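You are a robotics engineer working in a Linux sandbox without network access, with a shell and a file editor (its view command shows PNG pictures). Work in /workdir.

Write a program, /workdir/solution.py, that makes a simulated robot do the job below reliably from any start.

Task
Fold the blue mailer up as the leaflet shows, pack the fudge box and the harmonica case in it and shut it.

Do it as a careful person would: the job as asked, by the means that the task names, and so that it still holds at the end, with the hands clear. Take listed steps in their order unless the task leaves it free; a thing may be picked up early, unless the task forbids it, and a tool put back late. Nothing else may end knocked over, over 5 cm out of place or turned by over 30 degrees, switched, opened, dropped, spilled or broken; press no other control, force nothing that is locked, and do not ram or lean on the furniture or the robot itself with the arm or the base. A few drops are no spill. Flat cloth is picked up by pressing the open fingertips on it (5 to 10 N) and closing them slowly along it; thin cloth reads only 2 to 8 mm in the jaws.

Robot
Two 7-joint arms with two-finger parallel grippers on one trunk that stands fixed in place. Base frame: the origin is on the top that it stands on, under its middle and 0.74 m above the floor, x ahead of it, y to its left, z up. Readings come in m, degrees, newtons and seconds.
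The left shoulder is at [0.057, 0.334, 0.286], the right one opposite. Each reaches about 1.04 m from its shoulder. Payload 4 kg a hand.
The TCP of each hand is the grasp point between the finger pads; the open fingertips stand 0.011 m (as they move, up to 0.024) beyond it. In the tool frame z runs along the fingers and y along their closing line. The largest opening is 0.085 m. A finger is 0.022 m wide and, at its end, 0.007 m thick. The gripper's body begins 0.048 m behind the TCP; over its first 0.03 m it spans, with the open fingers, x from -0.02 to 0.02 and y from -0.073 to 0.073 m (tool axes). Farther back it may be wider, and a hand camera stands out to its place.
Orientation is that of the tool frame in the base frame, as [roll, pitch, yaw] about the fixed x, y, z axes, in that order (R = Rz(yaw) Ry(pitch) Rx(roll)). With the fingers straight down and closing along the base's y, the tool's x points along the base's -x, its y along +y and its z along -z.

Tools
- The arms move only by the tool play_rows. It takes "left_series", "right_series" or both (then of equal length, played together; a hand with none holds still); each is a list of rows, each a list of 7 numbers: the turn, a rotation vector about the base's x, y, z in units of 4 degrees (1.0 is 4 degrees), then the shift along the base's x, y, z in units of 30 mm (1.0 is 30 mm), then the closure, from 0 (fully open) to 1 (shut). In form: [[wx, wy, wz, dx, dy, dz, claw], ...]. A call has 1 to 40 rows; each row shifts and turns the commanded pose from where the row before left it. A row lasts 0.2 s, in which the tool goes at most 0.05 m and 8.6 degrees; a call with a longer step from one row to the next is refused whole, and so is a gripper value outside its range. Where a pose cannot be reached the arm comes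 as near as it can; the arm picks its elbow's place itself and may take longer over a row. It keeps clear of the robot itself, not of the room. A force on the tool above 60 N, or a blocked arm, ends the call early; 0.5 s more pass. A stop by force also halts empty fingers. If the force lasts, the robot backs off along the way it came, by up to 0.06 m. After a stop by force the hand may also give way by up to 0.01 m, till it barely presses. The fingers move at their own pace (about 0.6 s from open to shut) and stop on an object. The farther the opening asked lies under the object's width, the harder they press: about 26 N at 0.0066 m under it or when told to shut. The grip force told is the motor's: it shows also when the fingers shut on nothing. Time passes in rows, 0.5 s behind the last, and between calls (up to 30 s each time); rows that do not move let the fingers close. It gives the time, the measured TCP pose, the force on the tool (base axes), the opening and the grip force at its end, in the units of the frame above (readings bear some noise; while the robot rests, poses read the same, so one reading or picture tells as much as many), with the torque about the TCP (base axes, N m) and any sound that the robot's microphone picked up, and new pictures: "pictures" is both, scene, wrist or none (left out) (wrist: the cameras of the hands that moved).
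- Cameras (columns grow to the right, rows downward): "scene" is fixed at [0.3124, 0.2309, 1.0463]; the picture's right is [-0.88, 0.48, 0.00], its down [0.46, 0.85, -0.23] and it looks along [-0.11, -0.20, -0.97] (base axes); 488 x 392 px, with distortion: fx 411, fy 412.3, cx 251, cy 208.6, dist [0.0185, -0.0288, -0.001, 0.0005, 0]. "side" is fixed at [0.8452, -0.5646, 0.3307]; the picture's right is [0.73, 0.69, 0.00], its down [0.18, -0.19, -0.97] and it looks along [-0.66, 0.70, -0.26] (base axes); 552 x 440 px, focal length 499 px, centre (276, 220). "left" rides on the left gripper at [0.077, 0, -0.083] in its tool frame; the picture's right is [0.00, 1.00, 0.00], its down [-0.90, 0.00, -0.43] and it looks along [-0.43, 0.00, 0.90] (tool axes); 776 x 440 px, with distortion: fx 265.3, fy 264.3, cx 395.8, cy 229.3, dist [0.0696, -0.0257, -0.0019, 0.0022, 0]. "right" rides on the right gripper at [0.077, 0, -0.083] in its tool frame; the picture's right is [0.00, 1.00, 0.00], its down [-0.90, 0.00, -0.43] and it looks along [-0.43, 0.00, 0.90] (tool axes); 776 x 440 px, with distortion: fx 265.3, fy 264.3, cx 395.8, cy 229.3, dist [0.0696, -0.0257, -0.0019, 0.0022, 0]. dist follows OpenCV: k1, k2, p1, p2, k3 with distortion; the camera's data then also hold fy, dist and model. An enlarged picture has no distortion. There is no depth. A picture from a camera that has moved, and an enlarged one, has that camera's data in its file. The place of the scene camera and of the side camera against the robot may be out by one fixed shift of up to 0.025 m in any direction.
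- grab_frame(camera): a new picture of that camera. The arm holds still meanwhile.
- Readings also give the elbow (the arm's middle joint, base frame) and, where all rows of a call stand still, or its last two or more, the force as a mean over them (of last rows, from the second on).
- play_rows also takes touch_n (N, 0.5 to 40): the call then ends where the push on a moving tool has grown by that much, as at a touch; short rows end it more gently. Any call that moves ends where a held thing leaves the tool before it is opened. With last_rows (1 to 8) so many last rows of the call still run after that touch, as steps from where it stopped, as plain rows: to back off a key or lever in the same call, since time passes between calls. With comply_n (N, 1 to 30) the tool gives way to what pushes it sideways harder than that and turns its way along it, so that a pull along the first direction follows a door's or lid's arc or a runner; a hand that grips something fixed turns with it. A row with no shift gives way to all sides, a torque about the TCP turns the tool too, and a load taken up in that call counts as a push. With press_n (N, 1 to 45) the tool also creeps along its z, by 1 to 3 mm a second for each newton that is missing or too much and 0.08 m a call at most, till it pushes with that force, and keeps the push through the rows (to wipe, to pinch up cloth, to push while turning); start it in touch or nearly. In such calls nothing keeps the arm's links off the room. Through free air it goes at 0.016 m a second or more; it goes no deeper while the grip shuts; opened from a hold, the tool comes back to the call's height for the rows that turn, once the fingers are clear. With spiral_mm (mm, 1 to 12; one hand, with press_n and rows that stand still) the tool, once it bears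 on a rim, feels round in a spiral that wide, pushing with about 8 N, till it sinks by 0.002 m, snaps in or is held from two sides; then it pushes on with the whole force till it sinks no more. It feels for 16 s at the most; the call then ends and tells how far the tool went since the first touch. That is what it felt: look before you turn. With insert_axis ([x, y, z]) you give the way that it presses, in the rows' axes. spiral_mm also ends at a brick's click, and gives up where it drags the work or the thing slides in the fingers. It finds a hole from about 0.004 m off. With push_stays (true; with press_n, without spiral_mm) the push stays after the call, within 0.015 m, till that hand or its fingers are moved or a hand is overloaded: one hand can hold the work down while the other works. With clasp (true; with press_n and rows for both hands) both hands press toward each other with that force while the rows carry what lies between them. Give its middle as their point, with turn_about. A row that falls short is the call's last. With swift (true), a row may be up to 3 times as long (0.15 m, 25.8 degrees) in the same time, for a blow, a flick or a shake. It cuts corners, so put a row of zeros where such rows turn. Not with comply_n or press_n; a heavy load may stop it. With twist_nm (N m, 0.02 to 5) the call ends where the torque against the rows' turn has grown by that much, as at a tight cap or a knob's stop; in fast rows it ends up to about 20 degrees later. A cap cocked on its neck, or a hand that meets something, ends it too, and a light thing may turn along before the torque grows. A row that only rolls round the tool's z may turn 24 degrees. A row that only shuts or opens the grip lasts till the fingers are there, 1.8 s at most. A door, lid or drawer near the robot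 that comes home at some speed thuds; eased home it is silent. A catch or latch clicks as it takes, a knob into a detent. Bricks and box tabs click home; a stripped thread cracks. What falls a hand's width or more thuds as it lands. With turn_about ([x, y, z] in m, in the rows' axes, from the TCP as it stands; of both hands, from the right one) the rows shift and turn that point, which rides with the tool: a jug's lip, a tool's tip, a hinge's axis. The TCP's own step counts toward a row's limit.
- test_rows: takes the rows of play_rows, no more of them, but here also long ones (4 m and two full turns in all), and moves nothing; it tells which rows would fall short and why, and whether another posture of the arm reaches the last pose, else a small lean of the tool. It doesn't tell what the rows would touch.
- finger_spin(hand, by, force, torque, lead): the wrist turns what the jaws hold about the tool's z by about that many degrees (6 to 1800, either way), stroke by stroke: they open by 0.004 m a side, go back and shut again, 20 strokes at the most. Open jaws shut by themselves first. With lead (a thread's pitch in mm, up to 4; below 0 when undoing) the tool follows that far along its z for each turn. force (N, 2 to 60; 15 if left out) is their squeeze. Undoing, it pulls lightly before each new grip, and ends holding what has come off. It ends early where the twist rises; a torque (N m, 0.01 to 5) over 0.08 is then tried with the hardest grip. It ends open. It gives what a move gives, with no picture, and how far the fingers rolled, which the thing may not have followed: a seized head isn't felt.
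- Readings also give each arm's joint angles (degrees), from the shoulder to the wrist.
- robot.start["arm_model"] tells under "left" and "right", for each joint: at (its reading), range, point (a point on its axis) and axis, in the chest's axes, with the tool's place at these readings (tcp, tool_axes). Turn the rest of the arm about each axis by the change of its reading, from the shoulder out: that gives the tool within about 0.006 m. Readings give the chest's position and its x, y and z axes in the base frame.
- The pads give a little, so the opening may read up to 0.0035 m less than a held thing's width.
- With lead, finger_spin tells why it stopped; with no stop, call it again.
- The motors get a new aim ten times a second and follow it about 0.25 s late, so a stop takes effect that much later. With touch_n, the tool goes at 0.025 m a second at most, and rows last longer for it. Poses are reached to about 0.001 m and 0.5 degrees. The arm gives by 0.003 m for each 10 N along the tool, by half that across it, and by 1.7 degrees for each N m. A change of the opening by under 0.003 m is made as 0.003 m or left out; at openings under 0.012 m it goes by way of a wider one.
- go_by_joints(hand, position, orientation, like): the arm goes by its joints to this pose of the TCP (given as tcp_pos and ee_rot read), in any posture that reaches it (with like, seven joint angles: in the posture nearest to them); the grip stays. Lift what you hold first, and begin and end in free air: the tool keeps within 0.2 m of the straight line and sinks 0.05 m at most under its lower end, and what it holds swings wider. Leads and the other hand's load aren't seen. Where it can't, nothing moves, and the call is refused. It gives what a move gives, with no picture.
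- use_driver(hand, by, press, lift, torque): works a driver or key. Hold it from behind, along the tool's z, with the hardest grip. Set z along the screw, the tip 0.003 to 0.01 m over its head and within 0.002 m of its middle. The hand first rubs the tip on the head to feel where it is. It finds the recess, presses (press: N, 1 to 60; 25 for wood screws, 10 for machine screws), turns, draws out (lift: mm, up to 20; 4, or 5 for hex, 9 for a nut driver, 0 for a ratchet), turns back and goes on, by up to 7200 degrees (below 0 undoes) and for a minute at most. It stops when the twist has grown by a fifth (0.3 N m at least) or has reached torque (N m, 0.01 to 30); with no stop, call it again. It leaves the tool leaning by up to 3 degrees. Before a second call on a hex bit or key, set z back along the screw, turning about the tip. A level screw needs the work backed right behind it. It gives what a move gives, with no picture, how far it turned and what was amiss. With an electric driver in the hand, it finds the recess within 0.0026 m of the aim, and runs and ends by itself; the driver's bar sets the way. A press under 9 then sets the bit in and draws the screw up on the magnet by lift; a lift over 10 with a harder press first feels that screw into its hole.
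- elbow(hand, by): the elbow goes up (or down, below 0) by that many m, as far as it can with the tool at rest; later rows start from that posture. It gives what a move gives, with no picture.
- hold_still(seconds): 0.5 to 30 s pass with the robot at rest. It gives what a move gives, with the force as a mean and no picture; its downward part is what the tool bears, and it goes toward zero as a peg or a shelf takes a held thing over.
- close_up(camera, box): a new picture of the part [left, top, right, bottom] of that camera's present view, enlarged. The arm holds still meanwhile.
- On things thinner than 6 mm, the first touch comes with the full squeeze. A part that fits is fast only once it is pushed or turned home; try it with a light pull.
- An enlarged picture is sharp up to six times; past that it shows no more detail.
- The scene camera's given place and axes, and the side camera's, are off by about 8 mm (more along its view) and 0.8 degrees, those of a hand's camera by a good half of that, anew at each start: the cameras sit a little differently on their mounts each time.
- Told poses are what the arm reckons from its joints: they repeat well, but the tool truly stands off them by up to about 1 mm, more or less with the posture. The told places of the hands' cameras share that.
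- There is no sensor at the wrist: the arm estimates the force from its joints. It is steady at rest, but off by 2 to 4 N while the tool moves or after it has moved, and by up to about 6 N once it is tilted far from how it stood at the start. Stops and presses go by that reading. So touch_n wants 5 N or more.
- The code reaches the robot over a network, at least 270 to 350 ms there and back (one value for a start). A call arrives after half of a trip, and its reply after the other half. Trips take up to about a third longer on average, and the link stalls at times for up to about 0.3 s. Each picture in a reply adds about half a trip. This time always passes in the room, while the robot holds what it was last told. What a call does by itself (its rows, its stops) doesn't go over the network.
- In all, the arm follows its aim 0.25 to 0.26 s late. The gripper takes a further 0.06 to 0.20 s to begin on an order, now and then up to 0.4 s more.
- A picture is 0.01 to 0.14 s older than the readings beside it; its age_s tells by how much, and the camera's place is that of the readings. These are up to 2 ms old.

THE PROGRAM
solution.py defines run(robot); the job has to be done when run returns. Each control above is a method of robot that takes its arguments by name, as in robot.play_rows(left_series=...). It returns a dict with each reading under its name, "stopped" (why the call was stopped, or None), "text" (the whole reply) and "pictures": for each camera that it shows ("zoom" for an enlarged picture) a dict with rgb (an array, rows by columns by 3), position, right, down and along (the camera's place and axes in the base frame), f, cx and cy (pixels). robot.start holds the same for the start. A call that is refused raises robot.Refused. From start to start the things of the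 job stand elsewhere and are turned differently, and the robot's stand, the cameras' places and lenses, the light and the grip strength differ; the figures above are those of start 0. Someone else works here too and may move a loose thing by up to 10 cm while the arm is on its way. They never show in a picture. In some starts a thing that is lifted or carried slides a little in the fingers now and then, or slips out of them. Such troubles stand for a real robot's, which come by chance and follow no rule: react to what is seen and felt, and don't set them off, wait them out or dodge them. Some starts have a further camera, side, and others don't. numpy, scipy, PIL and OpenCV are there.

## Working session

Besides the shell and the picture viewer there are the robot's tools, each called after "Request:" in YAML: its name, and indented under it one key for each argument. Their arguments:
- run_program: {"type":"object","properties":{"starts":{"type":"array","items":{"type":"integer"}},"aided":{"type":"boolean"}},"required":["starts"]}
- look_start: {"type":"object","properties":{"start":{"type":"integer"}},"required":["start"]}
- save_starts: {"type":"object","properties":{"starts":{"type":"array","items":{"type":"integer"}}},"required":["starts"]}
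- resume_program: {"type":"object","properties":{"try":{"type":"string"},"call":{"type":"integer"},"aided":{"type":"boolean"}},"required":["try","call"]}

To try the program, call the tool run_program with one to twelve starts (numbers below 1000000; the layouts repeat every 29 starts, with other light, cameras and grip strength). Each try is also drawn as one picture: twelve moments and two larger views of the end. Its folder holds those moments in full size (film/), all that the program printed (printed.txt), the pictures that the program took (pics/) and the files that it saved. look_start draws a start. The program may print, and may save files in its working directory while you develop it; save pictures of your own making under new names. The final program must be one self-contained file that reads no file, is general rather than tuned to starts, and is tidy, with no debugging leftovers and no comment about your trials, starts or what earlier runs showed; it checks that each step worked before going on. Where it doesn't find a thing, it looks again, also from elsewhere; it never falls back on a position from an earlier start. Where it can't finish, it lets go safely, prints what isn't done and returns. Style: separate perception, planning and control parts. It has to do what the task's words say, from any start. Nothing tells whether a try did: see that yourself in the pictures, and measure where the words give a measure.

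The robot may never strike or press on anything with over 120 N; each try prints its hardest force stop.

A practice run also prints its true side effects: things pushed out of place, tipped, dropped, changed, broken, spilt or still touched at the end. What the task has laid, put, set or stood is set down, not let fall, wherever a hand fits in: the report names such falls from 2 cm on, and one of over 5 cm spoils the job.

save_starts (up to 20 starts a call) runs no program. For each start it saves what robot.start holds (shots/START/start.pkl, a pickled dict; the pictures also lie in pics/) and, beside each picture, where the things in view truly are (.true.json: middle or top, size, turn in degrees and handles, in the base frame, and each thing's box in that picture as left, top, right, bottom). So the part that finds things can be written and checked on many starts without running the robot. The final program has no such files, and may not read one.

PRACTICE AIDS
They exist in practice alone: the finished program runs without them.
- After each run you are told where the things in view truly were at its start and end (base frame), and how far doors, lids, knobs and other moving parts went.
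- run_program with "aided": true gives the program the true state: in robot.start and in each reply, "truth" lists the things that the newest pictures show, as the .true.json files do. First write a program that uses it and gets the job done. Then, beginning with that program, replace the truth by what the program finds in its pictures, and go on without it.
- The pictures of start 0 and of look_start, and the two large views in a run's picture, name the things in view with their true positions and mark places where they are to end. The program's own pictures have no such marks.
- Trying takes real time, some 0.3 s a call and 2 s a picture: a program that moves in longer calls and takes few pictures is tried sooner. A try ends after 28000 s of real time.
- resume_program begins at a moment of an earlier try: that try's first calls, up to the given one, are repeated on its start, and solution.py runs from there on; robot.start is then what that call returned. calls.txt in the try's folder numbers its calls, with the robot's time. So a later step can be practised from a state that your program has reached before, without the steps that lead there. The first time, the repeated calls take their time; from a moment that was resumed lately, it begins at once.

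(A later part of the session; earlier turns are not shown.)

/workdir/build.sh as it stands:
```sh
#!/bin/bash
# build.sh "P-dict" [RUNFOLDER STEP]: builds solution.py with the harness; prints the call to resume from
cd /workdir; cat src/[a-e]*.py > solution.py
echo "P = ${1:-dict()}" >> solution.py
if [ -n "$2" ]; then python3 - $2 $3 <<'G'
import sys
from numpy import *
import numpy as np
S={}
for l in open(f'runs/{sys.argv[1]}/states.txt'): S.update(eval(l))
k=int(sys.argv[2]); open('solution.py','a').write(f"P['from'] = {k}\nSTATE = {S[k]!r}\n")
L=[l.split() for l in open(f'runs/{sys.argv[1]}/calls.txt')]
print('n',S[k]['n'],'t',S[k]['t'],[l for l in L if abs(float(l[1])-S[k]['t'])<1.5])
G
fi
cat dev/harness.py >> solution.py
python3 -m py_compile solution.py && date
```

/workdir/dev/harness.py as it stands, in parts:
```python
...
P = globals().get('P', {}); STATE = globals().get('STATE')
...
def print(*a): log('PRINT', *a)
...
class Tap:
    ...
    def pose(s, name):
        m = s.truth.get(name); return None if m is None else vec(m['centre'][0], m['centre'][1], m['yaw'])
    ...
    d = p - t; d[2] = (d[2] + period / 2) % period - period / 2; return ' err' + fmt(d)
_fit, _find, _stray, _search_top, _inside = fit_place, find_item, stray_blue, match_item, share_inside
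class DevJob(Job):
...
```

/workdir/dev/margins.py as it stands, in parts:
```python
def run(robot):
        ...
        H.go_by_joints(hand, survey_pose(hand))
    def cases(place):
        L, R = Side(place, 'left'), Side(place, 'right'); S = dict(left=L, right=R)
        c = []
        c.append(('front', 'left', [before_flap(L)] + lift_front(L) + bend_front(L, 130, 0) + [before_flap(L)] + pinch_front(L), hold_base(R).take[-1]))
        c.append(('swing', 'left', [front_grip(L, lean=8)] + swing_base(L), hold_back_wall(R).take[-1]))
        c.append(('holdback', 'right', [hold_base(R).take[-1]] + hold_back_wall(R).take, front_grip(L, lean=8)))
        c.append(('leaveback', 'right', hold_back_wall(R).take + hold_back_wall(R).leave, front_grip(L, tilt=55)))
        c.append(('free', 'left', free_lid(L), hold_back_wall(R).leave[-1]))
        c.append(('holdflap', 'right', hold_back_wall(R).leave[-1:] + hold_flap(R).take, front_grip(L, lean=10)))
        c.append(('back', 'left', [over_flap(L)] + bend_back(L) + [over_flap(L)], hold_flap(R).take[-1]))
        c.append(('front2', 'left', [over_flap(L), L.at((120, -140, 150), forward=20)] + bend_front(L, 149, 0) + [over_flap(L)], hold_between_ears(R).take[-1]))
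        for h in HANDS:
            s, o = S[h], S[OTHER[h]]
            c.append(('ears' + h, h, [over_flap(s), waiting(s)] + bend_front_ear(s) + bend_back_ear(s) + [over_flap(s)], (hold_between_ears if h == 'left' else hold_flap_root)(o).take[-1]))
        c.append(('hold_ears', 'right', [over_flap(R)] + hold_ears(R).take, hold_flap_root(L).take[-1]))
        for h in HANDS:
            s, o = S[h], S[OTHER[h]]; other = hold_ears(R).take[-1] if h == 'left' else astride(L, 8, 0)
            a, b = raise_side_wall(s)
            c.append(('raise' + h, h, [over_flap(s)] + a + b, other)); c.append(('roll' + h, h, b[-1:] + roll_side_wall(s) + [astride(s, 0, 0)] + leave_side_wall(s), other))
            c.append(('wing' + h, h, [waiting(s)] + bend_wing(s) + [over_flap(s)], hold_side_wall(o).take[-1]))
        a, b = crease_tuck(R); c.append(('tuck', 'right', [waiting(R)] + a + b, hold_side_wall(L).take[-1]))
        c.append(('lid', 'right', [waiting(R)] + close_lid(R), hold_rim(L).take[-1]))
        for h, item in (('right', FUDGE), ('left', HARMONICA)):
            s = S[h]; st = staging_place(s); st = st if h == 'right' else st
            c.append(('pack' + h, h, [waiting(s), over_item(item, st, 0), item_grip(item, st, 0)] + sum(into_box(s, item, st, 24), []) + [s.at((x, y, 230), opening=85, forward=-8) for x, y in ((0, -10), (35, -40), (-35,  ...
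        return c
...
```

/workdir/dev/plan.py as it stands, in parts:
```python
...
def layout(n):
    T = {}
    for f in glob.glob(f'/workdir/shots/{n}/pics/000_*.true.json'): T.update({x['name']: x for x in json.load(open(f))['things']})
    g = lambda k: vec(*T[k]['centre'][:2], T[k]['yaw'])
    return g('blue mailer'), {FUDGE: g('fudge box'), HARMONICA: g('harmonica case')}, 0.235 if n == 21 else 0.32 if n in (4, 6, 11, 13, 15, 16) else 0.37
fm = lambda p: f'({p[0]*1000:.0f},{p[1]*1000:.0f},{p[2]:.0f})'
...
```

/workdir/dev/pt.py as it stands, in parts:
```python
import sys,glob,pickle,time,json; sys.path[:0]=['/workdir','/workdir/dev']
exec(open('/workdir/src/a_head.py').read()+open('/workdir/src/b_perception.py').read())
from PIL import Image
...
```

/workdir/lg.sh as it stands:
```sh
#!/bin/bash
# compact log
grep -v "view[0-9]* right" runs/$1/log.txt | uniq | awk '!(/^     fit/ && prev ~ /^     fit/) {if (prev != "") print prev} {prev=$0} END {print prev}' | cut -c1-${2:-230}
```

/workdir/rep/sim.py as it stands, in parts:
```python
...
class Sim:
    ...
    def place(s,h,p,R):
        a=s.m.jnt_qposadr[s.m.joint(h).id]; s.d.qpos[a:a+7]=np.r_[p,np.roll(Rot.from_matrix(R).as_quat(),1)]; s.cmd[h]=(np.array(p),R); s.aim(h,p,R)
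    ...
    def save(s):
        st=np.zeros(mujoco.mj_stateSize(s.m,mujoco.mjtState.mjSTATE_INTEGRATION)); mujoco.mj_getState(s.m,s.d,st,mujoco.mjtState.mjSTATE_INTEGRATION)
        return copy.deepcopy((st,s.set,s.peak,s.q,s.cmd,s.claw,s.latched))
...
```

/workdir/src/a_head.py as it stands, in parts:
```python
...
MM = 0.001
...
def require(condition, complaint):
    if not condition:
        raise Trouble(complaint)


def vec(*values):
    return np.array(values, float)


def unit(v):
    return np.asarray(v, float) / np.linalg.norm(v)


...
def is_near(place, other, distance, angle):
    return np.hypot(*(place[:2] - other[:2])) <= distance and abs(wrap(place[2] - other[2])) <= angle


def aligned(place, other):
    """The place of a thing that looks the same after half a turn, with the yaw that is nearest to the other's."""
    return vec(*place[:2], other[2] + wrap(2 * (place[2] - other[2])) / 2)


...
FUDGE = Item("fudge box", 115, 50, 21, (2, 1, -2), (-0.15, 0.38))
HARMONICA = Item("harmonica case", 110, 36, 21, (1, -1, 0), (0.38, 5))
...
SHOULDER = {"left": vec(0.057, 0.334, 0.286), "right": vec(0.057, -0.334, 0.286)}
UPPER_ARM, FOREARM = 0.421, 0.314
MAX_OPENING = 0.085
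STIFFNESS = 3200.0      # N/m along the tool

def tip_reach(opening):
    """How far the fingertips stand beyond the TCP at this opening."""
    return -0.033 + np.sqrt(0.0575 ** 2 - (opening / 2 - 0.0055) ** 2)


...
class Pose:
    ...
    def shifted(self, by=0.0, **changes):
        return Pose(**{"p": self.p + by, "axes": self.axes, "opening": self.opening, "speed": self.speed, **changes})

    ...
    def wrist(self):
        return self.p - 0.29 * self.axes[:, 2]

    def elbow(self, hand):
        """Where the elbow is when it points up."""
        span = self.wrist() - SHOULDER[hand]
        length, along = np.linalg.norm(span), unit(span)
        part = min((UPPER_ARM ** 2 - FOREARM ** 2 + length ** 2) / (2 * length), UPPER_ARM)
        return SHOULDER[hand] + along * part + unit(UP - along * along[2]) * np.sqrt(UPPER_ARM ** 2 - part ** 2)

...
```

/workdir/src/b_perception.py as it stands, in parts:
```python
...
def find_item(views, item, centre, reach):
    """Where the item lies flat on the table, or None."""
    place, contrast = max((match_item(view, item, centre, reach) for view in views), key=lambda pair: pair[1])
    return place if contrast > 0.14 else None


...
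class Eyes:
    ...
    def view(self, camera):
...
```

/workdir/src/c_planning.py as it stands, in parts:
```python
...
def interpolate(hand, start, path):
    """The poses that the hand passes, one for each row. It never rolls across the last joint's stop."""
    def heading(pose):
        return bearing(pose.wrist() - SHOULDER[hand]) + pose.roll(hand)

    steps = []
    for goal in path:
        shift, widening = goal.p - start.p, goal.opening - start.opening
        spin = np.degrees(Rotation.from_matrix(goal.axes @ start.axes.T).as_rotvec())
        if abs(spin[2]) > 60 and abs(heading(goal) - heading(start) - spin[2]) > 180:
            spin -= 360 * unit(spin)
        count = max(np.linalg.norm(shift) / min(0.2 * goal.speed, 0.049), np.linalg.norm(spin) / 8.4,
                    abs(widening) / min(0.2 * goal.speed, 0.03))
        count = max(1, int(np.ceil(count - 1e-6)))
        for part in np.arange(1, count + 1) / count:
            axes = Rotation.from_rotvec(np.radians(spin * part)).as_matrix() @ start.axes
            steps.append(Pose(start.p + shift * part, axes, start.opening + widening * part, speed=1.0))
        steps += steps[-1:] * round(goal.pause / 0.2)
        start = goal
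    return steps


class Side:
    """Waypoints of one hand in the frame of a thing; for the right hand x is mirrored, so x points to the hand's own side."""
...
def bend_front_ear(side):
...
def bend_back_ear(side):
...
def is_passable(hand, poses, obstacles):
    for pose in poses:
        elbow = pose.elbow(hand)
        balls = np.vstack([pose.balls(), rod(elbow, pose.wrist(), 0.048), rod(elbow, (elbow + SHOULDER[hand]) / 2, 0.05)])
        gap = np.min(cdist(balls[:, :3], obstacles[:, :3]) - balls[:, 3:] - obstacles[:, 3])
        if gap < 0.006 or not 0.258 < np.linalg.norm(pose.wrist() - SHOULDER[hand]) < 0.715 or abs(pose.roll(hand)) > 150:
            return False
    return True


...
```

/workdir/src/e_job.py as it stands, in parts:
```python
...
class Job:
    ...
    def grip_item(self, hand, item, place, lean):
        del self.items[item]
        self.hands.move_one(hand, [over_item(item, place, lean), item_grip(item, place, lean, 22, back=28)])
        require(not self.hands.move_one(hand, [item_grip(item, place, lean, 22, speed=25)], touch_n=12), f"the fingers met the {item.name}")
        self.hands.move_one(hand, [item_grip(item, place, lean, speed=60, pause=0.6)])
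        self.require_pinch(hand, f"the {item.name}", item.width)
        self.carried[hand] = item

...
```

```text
truly, at the end (base frame, m): blue mailer middle [0.27, 0.007, 0.002], turned 90.0 degrees; fudge box middle [0.273, 0.007, 0.014], turned 90.0 degrees; blue mailer inside top [0.266, 0.007, 0.003], turned 90.0 degrees; harmonica case middle [0.27, 0.009, 0.035], turned -90.0 degrees; blue mailer left wall top middle [0.27, -0.078, 0.066], turned to 91.2 degrees (shut 90.0, open 0.0); blue mailer right wall top middle [0.27, 0.092, 0.066], turned to 91.2 degrees (shut 90.0, open 0.0); blue mailer left front ear middle [0.3, -0.078, 0.033], turned to 89.5 degrees (shut 90.0, open 0.0); blue mailer right front ear middle [0.3, 0.092, 0.033], turned to 89.5 degrees (shut 90.0, open 0.0); blue mailer left outer wall middle [0.27, -0.081, 0.034], turned to 89.6 degrees (shut 90.0, open 0.0); blue mailer left lid wing middle [0.268, -0.066, 0.041], turned to 99.9 degrees (shut 90.0, open 0.0); blue mailer left inner wall middle [0.27, -0.074, 0.034], turned to 88.1 degrees (shut 90.0, open 0.0); blue mailer right outer wall middle [0.27, 0.096, 0.034], turned to 89.6 degrees (shut 90.0, open 0.0); blue mailer right lid wing middle [0.269, 0.08, 0.041], turned to 99.9 degrees (shut 90.0, open 0.0); blue mailer right inner wall middle [0.27, 0.088, 0.034], turned to 88.2 degrees (shut 90.0, open 0.0); blue mailer left back ear middle [0.24, -0.078, 0.032], turned to 89.5 degrees (shut 90.0, open 0.0); blue mailer right back ear middle [0.24, 0.092, 0.032], turned to 89.5 degrees (shut 90.0, open 0.0)
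truly, parts that move: blue mailer left inner wall turns from 90 (shut) to 0 (open) degrees: 0 at the start, 0 to 139.1 on the way, 88.1 at the end; blue mailer left front ear turns from 90 (shut) to 0 (open) degrees: -0 at the start, -15.3 to 122.3 on the way, 89.5 at the end; blue mailer left wall top turns from 90 (shut) to 0 (open) degrees: 0 at the start, -0.4 to 94.4 on the way, 91.2 at the end; blue mailer left outer wall turns from 90 (shut) to 0 (open) degrees: -0 at the start, -0.1 to 90.4 on the way, 89.6 at the end; blue mailer left back ear turns from 90 (shut) to 0 (open) degrees: 0 at the start, -16.2 to 134.2 on the way, 89.5 at the end; blue mailer front wall turns from 90 (shut) to 0 (open) degrees: 0 at the start, -6.5 to 142.8 on the way, 89.2 at the end; blue mailer right front ear turns from 90 (shut) to 0 (open) degrees: -0 at the start, -15.3 to 121.4 on the way, 89.5 at the end; blue mailer back wall turns from 90 (shut) to 0 (open) degrees: -0 at the start, -0.1 to 143.7 on the way, 91.1 at the end

start 115: the program ran to its end; ended at 794 s after 236 calls; force stops 0; side effects: none; picture: runs/065_start115/film.png
truly, at the start (base frame, m): blue mailer middle [0.238, 0.068, 0.002], turned 70.0 degrees; fudge box middle [0.257, -0.297, 0.011], turned 102.0 degrees; blue mailer inside top [0.234, 0.07, 0.003], turned 70.0 degrees; harmonica case middle [0.165, 0.432, 0.011], turned 134.0 degrees; blue mailer left front ear middle [0.282, -0.063, 0.002], turned to -0.0 degrees (shut 90.0, open 0.0); blue mailer front wall middle [0.319, 0.04, 0.002], turned to 0.0 degrees (shut 90.0, open 0.0); blue mailer right front ear middle [0.355, 0.142, 0.002], turned to -0.0 degrees (shut 90.0, open 0.0); blue mailer left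 outer wall middle [0.198, -0.046, 0.002], turned to -0.0 degrees (shut 90.0, open 0.0); blue mailer left wall top middle [0.186, -0.08, 0.002], turned to 0.0 degrees (shut 90.0, open 0.0); blue mailer left inner wall middle [0.174, -0.113, 0.002], turned to 0.0 degrees (shut 90.0, open 0.0); blue mailer right outer wall middle [0.278, 0.182, 0.002], turned to -0.0 degrees (shut 90.0, open 0.0); blue mailer left back ear middle [0.122, -0.006, 0.002], turned to 0.0 degrees (shut 90.0, open 0.0); blue mailer right wall top middle [0.29, 0.216, 0.002], turned to 0.0 degrees (shut 90.0, open 0.0); blue mailer back wall middle [0.156, 0.097, 0.002], turned to -0.0 degrees (shut 90.0, open 0.0); blue mailer right inner wall middle [0.302, 0.249, 0.002], turned to 0.0 degrees (shut 90.0, open 0.0)
truly, at the end (base frame, m): blue mailer middle [0.27, 0.006, 0.002], turned 91.0 degrees; fudge box middle [0.274, 0.004, 0.014], turned -88.0 degrees; blue mailer inside top [0.266, 0.006, 0.003], turned 91.0 degrees; harmonica case middle [0.268, 0.005, 0.035], turned 92.0 degrees; blue mailer left wall top middle [0.272, -0.08, 0.067], turned to 87.9 degrees (shut 90.0, open 0.0); blue mailer right wall top middle [0.268, 0.091, 0.066], turned to 91.8 degrees (shut 90.0, open 0.0); blue mailer left front ear middle [0.302, -0.079, 0.033], turned to 89.5 degrees (shut 90.0, open 0.0); blue mailer right front ear middle [0.298, 0.091, 0.033], turned to 89.5 degrees (shut 90.0, open 0.0); blue mailer left outer wall middle [0.272, -0.083, 0.034], turned to 89.6 degrees (shut 90.0, open 0.0); blue mailer left lid wing middle [0.27, -0.067, 0.041], turned to 99.8 degrees (shut 90.0, open 0.0); blue mailer left inner wall middle [0.272, -0.076, 0.035], turned to 91.4 degrees (shut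 90.0, open 0.0); blue mailer right outer wall middle [0.268, 0.094, 0.034], turned to 89.6 degrees (shut 90.0, open 0.0); blue mailer right lid wing middle [0.267, 0.078, 0.041], turned to 99.8 degrees (shut 90.0, open 0.0); blue mailer right inner wall middle [0.268, 0.087, 0.034], turned to 87.5 degrees (shut 90.0, open 0.0); blue mailer left back ear middle [0.242, -0.08, 0.032], turned to 89.5 degrees (shut 90.0, open 0.0); blue mailer right back ear middle [0.238, 0.09, 0.032], turned to 89.5 degrees (shut 90.0, open 0.0)
truly, parts that move: blue mailer left front ear turns from 90 (shut) to 0 (open) degrees: -0 at the start, -12 to 115.7 on the way, 89.5 at the end; blue mailer front wall turns from 90 (shut) to 0 (open) degrees: 0 at the start, -6.1 to 141.2 on the way, 89.2 at the end; blue mailer right front ear turns from 90 (shut) to 0 (open) degrees: -0 at the start, -12 to 117.7 on the way, 89.5 at the end; blue mailer left outer wall turns from 90 (shut) to 0 (open) degrees: -0 at the start, -0.1 to 90.4 on the way, 89.6 at the end; blue mailer left wall top turns from 90 (shut) to 0 (open) degrees: 0 at the start, -0.5 to 91.4 on the way, 87.9 at the end; blue mailer left inner wall turns from 90 (shut) to 0 (open) degrees: 0 at the start, 0 to 138.9 on the way, 91.4 at the end; blue mailer right outer wall turns from 90 (shut) to 0 (open) degrees: -0 at the start, -0.1 to 90.4 on the way, 89.6 at the end; blue mailer left back ear turns from 90 (shut) to 0 (open) degrees: 0 at the start, -14.9 to 129.7 on the way, 89.5 at the end
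```

```bash
cd /workdir; grep "PRINT\|Traceback\|MOVED [fh]\|inside\|stray" runs/065_*/log.txt | cut -c6-190 | awk -F'/log.txt:' '{a[$1]=a[$1] " |" $2} END {for (k in a) print k, a[k]}' | sed 's/  */ /g'; cp -r src old/src_065
```

```text
065_start113 | inside fudge 1.09 | inside harmo 0.43 | stray 0.000 | stray 0.000
065_start114 | inside fudge 1.10 | #180 MOVED harmonica case [0.27, 0.178, 0.011]/-2 -> [0.239, 0.216, 0.011]/-2/0 | #181 MOVED harmonica case [0.239, 0.216, 0.011]/-2 -> [0.23, 0.226, 0.01]/-2/0 |PRINT Trouble in packing the harmonica case: the fingers met the harmonica case | inside harmo 0.00 | inside harmo 0.00 | inside harmo 0.00 | inside harmo 0.89 | stray 0.000 | stray 0.000
065_start115 |PRINT Trouble in lifting the front wall: the front wall has not stayed up | inside fudge 1.11 | inside harmo 0.47 | stray 0.000 | stray 0.000
065_start90 | inside fudge 1.14 | inside harmo 0.93 | stray 0.000 | stray 0.000
065_start92 | inside fudge 1.42 | inside harmo 0.36 | stray 0.000 | stray 0.000
065_start66 | inside fudge 1.59 | inside harmo 0.04 | inside harmo 0.84 | stray 0.000 | stray 0.000
065_start68 | inside fudge 1.16 | inside harmo 0.83 | stray 0.000 | stray 0.000
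065_start69 | inside fudge 1.27 | inside harmo 0.71 | stray 0.000 | stray 0.000
065_start101 | #149 MOVED fudge box [0.271, -0.163, 0.011]/0 -> [0.216, -0.164, 0.011]/0/0 | #150 MOVED fudge box [0.216, -0.164, 0.011]/0 -> [0.193, -0.165, 0.011]/0/0 |PRINT Trouble in packing the fudge box: the fudge box is not between the fingers | inside fudge 0.00 | inside fudge 0.00 | inside fudge 0.00 | inside fudge 1.17 | inside harmo 0.75 | stray 0.000 | stray 0.000
065_start111 | inside fudge 1.16 | inside harmo 0.75 | stray 0.000 | stray 0.000
```

View /workdir/runs/065_start90/film.png

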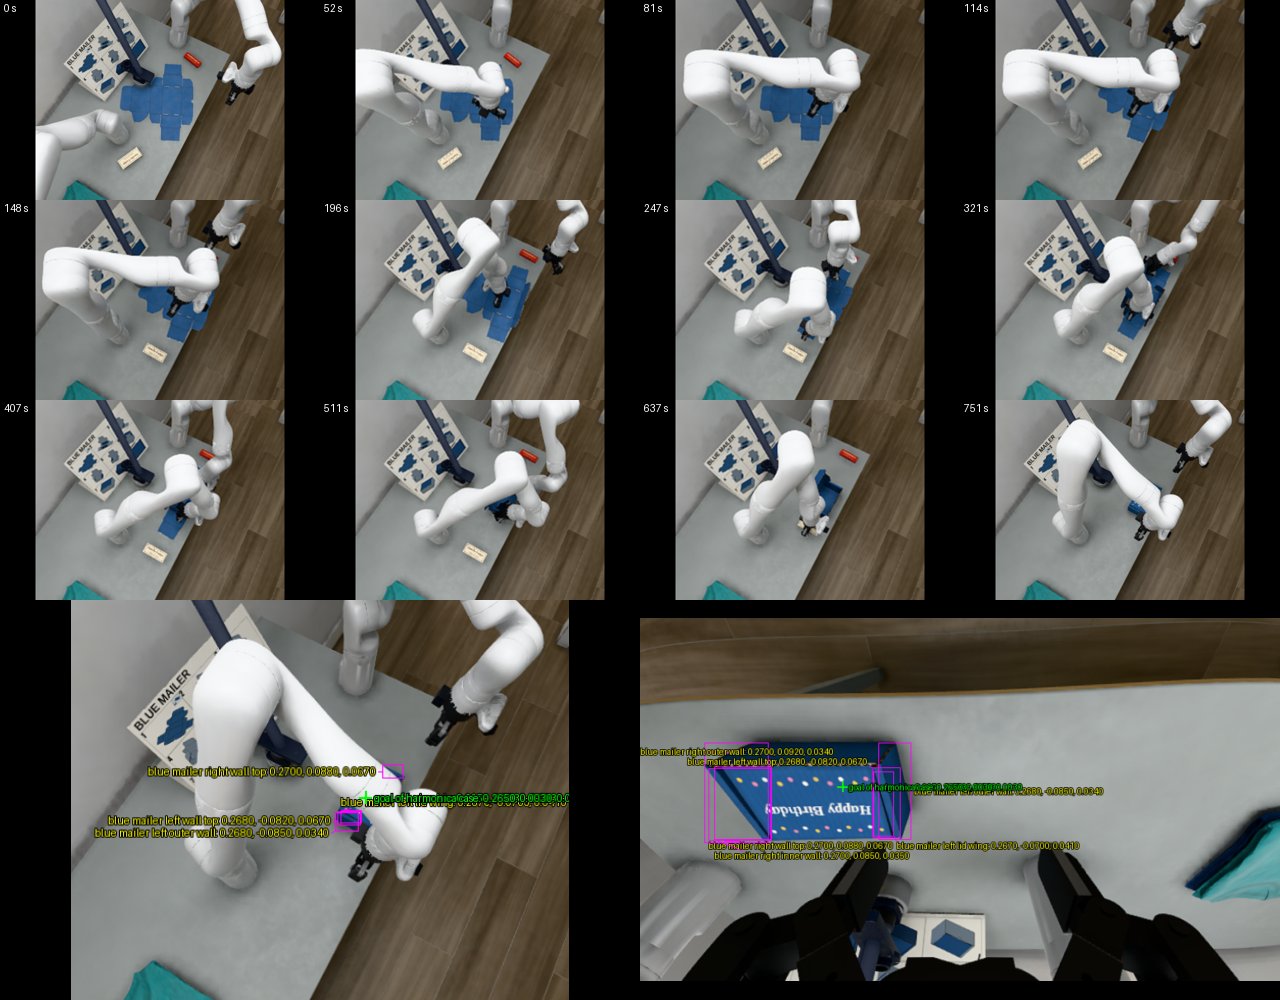

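```bash
cd /workdir; ./lg.sh 065_start115 200 | sed -n '/^== 0/,/^== 3/p' | tail -42; ./lg.sh 065_start114 200 | sed -n '/^== 13/,/^== 14/p' | head -24
```

```text
  #48 t=136 L l[-1,1,0]w58.1 r[0,-1,-1]w85.1 M=294,10,2/86/0 
  #51 view15 left M=294,10,2/86/0 
     fit (294.2,10.3,86.3) share 0.99 err(0.2,0.3,0.3)
  #54 view17 left M=294,10,2/86/0 
  #57 view19 left M=294,10,2/86/0 
  #60 view21 left M=294,10,2/86/0 
     fit (294.1,10.3,86.3) share 0.97 err(0.1,0.3,0.3)
  #63 t=169 R l[-1,0,1]w85.1 r[-2,-5,27]w85.8 M=294,10,2/86/0 
  #64 view23 left M=294,10,2/86/0 
     fit (294.7,9.1,86.3) share 0.97 err(0.7,-0.9,0.3)
== 1 lifting the front wall #64 t=169
  #66 t=188 L l[-1,0,-1]w0.0 r[-2,-5,27]w85.8 M=294,11,2/86/0 FW=11
  #68 view24 left M=294,11,2/86/0 
     bare the front wall: blue 0.81 seen 1.00
PRINT Trouble in lifting the front wall: the front wall has not stayed up
  #69 t=197 R l[0,0,1]w85.1 r[-1,-1,0]w85.1 M=294,11,2/86/0 
  #74 view25 left M=294,11,2/86/0 
     fit (293.7,10.9,86.6) share 0.42 err(-0.3,-0.1,0.6)
  #77 t=224 R l[1,0,-1]w85.1 r[0,-5,26]w85.8 M=294,11,2/86/0 
  #78 view27 left M=294,11,2/86/0 
     fit (293.3,9.2,86.5) share 0.71 err(-0.7,-1.8,0.5)
  #80 t=242 L l[0,0,2]w0.0 r[0,-4,26]w85.8 M=294,11,2/86/0 FW=64
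  #82 view28 left M=294,11,2/86/0 
     bare the front wall: blue 0.00 seen 1.00
== 2 creasing the back wall #82 t=244
  #83 t=251 L l[-3,-2,2]w3.3 r[0,-3,26]w85.8 M=294,11,2/86/0 FW=81
  #84 t=252 R l[-1,0,2]w3.0 r[-1,-1,-1]w85.1 M=296,12,2/86/0 
   #85 MOVED blue mailer [0.296, 0.012, 0.002]/86 -> [0.273, 0.013, 0.002]/90/0
  #85 t=253 LR l[4,1,6]w3.0 r[0,0,-1]w0.0 M=273,13,2/90/0 
  #86 t=256 R l[4,2,6]w3.0 r[0,-4,32]w0.0 M=273,13,2/90/0 
   #87 MOVED blue mailer [0.273, 0.013, 0.002]/90 -> [0.211, 0.014, 0.055]/90/97
   #88 MOVED blue mailer [0.211, 0.014, 0.055]/90 -> [0.25, 0.014, 0.045]/90/53
  #88 t=266 L l[0,4,4]w3.3 r[0,-4,32]w0.0 M=250,14,45/90/53 BW=53 FW=37
  #89 t=270 R l[-1,1,2]w3.0 r[-1,0,0]w0.0 M=248,12,45/90/53 
   #90 MOVED blue mailer [0.248, 0.012, 0.045]/90 -> [0.272, 0.013, 0.002]/90/0
  #90 t=275 L l[0,0,4]w3.0 r[-1,0,0]w0.0 M=272,13,2/90/0 BW=46 FW=79
  #91 t=279 R l[0,1,3]w3.0 r[-3,-1,34]w0.0 M=272,13,2/90/0 
  #92 t=282 L l[1,3,0]w50.3 r[-3,-1,34]w0.0 M=272,13,2/90/0 FW=28
  #94 view29 left M=272,13,2/90/0 
     fit (272.2,12.8,90.4) share 1.00 err(0.2,-0.2,0.4)
     bare the lid: blue 0.00 seen 1.00
== 3 standing the back wall up #94 t=284
== 13 packing the harmonica case #162 t=604
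  #164 view39 left M=267,9,2/88/0 
     fit (266.4,8.0,88.4) share 0.94 err(-0.6,-1.0,0.4)
   #168 test_rows: every row is in reach
  #169 t=619 L l[1,-1,0]w57.2 r[-1,2,0]w84.8 M=267,9,2/88/0 
  #170 view41 left M=267,9,2/88/0 
     harmo (277.3,398.0,91.0) err(-0.7,1.0,0.0) v41:0.25(277.3,398.0,91.0)
  #171 t=621 L l[-1,0,0]w57.2 r[-1,2,0]w84.8 M=267,9,2/88/0 
  #172 t=623 L l[0,-1,0]w57.2 r[-1,2,0]w84.8 M=267,9,2/88/0 
  #173 t=625 L l[-1,-2,-1]w35.9 r[-1,2,0]w84.8 M=267,9,2/88/0 
  #174 t=630 L l[-1,0,-1]w35.9 r[-1,2,0]w84.8 M=267,9,2/88/0 
  #175 t=631 L l[0,0,0]w35.9 r[-1,2,0]w84.8 M=267,9,2/88/0 
  #176 t=634 L l[0,0,-1]w58.3 r[-1,2,0]w84.8 M=267,9,2/88/0 
  #178 t=638 L l[-1,-1,-1]w58.3 r[-1,2,0]w84.8 M=267,9,2/88/0 
  #179 view42 left M=267,9,2/88/0 
     harmo (271.1,178.0,-2.0) err(1.1,-0.0,0.0) v42:0.58(271.1,178.0,-2.0)
   #180 MOVED harmonica case [0.27, 0.178, 0.011]/-2 -> [0.239, 0.216, 0.011]/-2/0
  #180 t=640 L l[0,-1,0]w58.3 r[-1,2,0]w84.8 M=267,9,2/88/0 
   #181 MOVED harmonica case [0.239, 0.216, 0.011]/-2 -> [0.23, 0.226, 0.01]/-2/0
   #181 play_rows: stopped in row 6 (left hand): the force on the tool changed by as much as was asked; the commanded pose now lies on the row's line, as far along as the tool got
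  #181 t=642 L l[-1,-1,4]w58.3 r[-1,2,0]w84.8 M=267,9,2/88/0 
PRINT Trouble in packing the harmonica case: the fingers met the harmonica case
  #182 t=648 L l[0,-1,-2]w83.7 r[0,2,0]w84.8 M=267,9,2/88/0 
  #187 view43 left M=267,9,2/88/0 
```

```bash
cd /workdir; python3 - <<'G'
def sub(f, a, b, n=1):
    s = open(f).read(); assert s.count(a) >= 1, (f, a); open(f, 'w').write(s.replace(a, b, n))
sub('src/e_job.py', '''f"the fingers met the {item.name}")
''', '''f"the fingers met the {item.name}")
        seen = find_item([self.eyes.view(hand)], item, place[:2], (0.07, 0.07))
        require(seen is None or is_near(aligned(seen, place), place, 0.014, 10), f"the {item.name} has been moved")
''')
G
ls shots | tr '\n' ' '; ls -d runs/*_start21 runs/*_start50 2>/dev/null; ls shots/21 shots/21/pics; cat dev/plan.py | head -40
```

```text
0 1 10 11 12 13 14 15 16 17 18 19 2 20 21 22 23 24 25 26 27 28 29 3 30 31 4 5 6 7 8 9 runs/003_start21
runs/022_start21
runs/052_start50
shots/21:
pics
start.pkl

shots/21/pics:
000_left.json
000_left.png
000_left.true.json
000_right.json
000_right.png
000_right.true.json
000_scene.json
000_scene.png
000_scene.true.json
000_side.json
000_side.png
000_side.true.json
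exec(open('/workdir/dev/vw.py').read().split("if __name__")[0])
import json, time
def layout(n):
    T = {}
    for f in glob.glob(f'/workdir/shots/{n}/pics/000_*.true.json'): T.update({x['name']: x for x in json.load(open(f))['things']})
    g = lambda k: vec(*T[k]['centre'][:2], T[k]['yaw'])
    return g('blue mailer'), {FUDGE: g('fudge box'), HARMONICA: g('harmonica case')}, 0.235 if n == 21 else 0.32 if n in (4, 6, 11, 13, 15, 16) else 0.37
fm = lambda p: f'({p[0]*1000:.0f},{p[1]*1000:.0f},{p[2]:.0f})'
if __name__ == '__main__':
  for n in range(29):
    place, items, edge = layout(n); room = Room(place, edge); out = []; t = time.time()
    for item in ITEMS:
        hand = hand_beside(items[item]); side = Side(work_place(edge), hand)
        w = next(ways_to_shift({hand: {h: waiting(Side(side.place, h)) for h in HANDS}}, item, items[item], staging_place(side), edge, np.vstack([STAND, box_balls(side.place)])), None)
        gap = room.gap(item, items[item]); s = f'{item.name[:1]}{fm(items[item])} gap {gap*1000:.0f} handy {w and w.lean}'
        if w is None or w.lean > 30 or gap < .008:
            goal = next((p for p in parking_places(hand, edge) if room.gap(item, p) > 0.015), None)
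            ws = [next(ways_to_shift({h: {h: survey_pose(h, 0), OTHER[h]: aside(OTHER[h])}}, item, items[item], goal, edge, STAND), None) for h in (hand, OTHER[hand])]
            s += f' PARK {fm(goal)} ' + ' '.join(f'{w.hand[0]}{w.lean}/{w.place[2]:.0f}>{w.goal[2]:.0f}' if w else 'FAIL' for w in ws)
        out.append(s)
    print(n, ' | '.join(out), '%.1fs' % (time.time() - t))
```

```bash
cd /workdir; python3 - <<'G'
from PIL import Image
ims=[Image.open(f'shots/21/pics/000_{c}.png').convert('RGB') for c in ('scene','side')]
W=sum(i.width for i in ims); H=max(i.height for i in ims)
o=Image.new('RGB',(W,H)); x=0
for i in ims: o.paste(i,(x,0)); x+=i.width
o.save('v/a.png')
G
python3 - <<'G'
exec(open('/workdir/dev/plan.py').read().split("if __name__ == '__main__':\n  for")[0])
for n in range(29):
    p,it,e=layout(n); print(n, fm(p), fm(it[FUDGE]), fm(it[HARMONICA]), e, end=' || ' if n%2==0 else '\n')
G
```

```text
0 (236,10,57) (219,-310,-24) (257,391,-53) 0.37 || 1 (200,124,95) (138,-212,-21) (255,435,45) 0.37
2 (226,34,107) (174,-298,-90) (246,406,-93) 0.37 || 3 (205,-25,116) (170,-403,-115) (196,250,-13) 0.37
4 (162,117,116) (123,-216,-155) (204,455,-137) 0.32 || 5 (211,-19,114) (257,-307,29) (288,268,4) 0.37
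6 (166,154,88) (69,-172,-34) (257,479,123) 0.32 || 7 (237,97,119) (227,-320,112) (208,441,-16) 0.37
8 (260,55,119) (211,-350,-89) (283,412,75) 0.37 || 9 (223,97,97) (72,-207,-32) (255,404,96) 0.37
10 (257,104,83) (96,-209,55) (180,355,180) 0.37 || 11 (164,186,82) (12,-136,157) (202,479,-42) 0.32
12 (217,-21,88) (185,-355,39) (286,326,147) 0.37 || 13 (177,138,81) (66,-151,-65) (210,475,119) 0.32
14 (260,-41,75) (268,-342,-63) (229,325,113) 0.37 || 15 (167,-111,81) (181,-385,-15) (8,172,94) 0.32
16 (155,77,102) (198,-301,-93) (219,339,-155) 0.32 || 17 (214,-32,101) (225,-379,-129) (254,284,-138) 0.37
18 (207,123,93) (40,-151,-2) (220,429,171) 0.37 || 19 (242,64,95) (4,-212,74) (236,364,4) 0.37
20 (240,-23,116) (219,-389,14) (191,364,167) 0.37 || 21 (109,151,88) (102,-195,158) (4,445,-157) 0.235
22 (262,-90,105) (247,-449,115) (114,152,-84) 0.37 || 23 (239,71,63) (180,-206,165) (285,414,97) 0.37
24 (218,-27,125) (258,-375,-7) (317,238,-92) 0.37 || 25 (210,-49,82) (206,-410,-134) (80,219,40) 0.37
26 (213,-65,96) (195,-400,70) (257,363,-174) 0.37 || 27 (239,13,128) (271,-320,84) (277,397,91) 0.37
28 (238,68,70) (256,-297,102) (165,432,134) 0.37 || 
```

View /workdir/v/a.png

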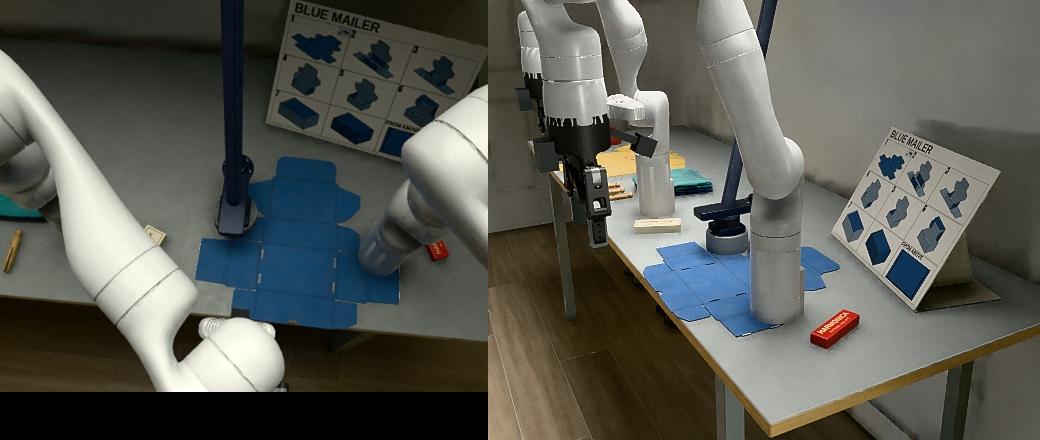

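```bash
cd /workdir; python3 - <<'G'
exec(open('/workdir/dev/vw.py').read().split("if __name__")[0])
src=open('dev/margins.py').read()
import textwrap
exec(textwrap.dedent(src[src.index('    def cases'):src.index('    offs =')]))
for pl in [(270,10,90),(258,10,90),(250,10,90),(260,20,85),(260,0,95),(235,10,90),(215,10,90)]:
    out=[]
    for name,hand,path,other in cases(vec(pl[0]*MM,pl[1]*MM,pl[2])):
        d=[np.linalg.norm(p.wrist()-SHOULDER[hand])/MM for p in path]
        if min(d)<266: out.append(f'{name}:{min(d):.0f}@{int(np.argmin(d))}')
    print(pl,' '.join(out))
G
```

```text
(270, 10, 90) back:262@4 earsleft:251@11 earsright:264@11 packleft:264@2
(258, 10, 90) back:263@4 earsleft:242@11 earsright:255@21 wingleft:265@2 packleft:255@2
(250, 10, 90) back:264@4 earsleft:236@11 earsright:248@21 wingleft:258@2 wingright:260@2 packright:261@2 packleft:249@2
(260, 20, 85) back:237@4 earsleft:246@11 earsright:234@21 wingright:247@2 packright:265@2 packleft:263@2
(260, 0, 95) holdback:260@4 leaveback:260@3 earsleft:230@21 earsright:259@11 wingleft:243@2 packleft:252@2
(235, 10, 90) back:266@4 earsleft:226@11 earsright:233@21 raiseleft:263@4 wingleft:244@2 wingright:247@2 packright:250@2 packleft:237@2
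(215, 10, 90) holdflap:266@3 earsleft:210@21 earsright:214@21 raiseleft:244@4 wingleft:225@2 raiseright:252@4 wingright:228@2 packright:237@2 packleft:223@2
```

```bash
cd /workdir; python3 - <<'G'
def sub(f, a, b, n=1):
    s = open(f).read(); assert s.count(a) >= 1, (f, a); open(f, 'w').write(s.replace(a, b, n))
sub('src/a_head.py', '''UPPER_ARM, FOREARM = 0.421, 0.314
''', '''UPPER_ARM, FOREARM = 0.421, 0.314
LEAST_SPAN, MOST_SPAN = 0.252, 0.715    # from shoulder to wrist
''')
sub('src/a_head.py', '''    def elbow(self, hand):
        """Where the elbow''', '''    def within_reach(self, hand):
        """The same pose; if the elbow cannot bend that far, leaned away from the shoulder about the fingertips."""
        span = self.wrist() - SHOULDER[hand]
        lack, axis = max(LEAST_SPAN - np.linalg.norm(span), 0), np.cross(unit(span), self.axes[:, 2])
        lean = Rotation.from_rotvec(axis * lack / 0.31 / max(axis @ axis, 0.25)).as_matrix()
        tips = self.axes[:, 2] * tip_reach(self.opening)
        return self.shifted(tips - lean @ tips, axes=lean @ self.axes, pause=self.pause)

    def elbow(self, hand):
        """Where the elbow''')
sub('src/c_planning.py', '''    for goal in path:
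        shift, widening''', '''    for goal in (pose.within_reach(hand) for pose in path):
        shift, widening''')
sub('src/c_planning.py', "not 0.258 < np.linalg.norm(pose.wrist() - SHOULDER[hand]) < 0.715", "not LEAST_SPAN + 0.006 < np.linalg.norm(pose.wrist() - SHOULDER[hand]) < MOST_SPAN")
sub('dev/harness.py', "_fit, _find,", '''if P.get('emul'):
    work_place = lambda edge: vec(0.255 if edge > 0.35 else edge - 0.02, 0.01, 90)
    drawn_out = lambda place: vec(place[0] + 0.085, *place[1:])
_fit, _find,''')
G
cat dev/vw.py | head -12; python3 - <<'G'
exec(open('/workdir/dev/vw.py').read().split("if __name__")[0])
s=Side(vec(.215,.01,90))
for p in bend_front_ear(s)+bend_back_ear(s):
    q=p.within_reach('left'); d=lambda p:np.linalg.norm(p.wrist()-SHOULDER['left'])/MM
    if d(p)<252: print(round(d(p)),round(d(q)),end='; ')
G
./build.sh "dict(tries=3,live=1,moves=1,emul=1)"
```

```text
"""offline helpers: load saved views"""
import sys, glob, pickle, cv2, numpy as np
exec(''.join(open(f).read() for f in sorted(glob.glob('/workdir/src/[a-c]*.py'))))
np.set_printoptions(precision=3, suppress=True, linewidth=200)
def load(path, mount=None):
    d = pickle.load(open(path, 'rb')); pic = dict(d['pic']); pic['rgb'] = cv2.imdecode(np.frombuffer(pic['rgb'], np.uint8), 1)
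    h, w = pic['rgb'].shape[:2]; mask = np.unpackbits(d['mask'])[:h * w].reshape(h, w) > 0
    class V(View):
        def cover(s, solids): return mask if solids == 'saved' else View.cover(s, solids)
    v = V(d['cam'], pic, np.r_[d['mount'],0,0][:7] if mount is None else mount, 'saved'); v.d = d; return v
def tpose(v, name):
    m = v.d['truth'].get(name); return None if m is None else vec(m['centre'][0], m['centre'][1], m['yaw'])
216 253; 213 253; 225 253; 243 252; 225 253; 213 253; 216 253; 210 252; 219 252; 246 252; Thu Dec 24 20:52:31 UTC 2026
```

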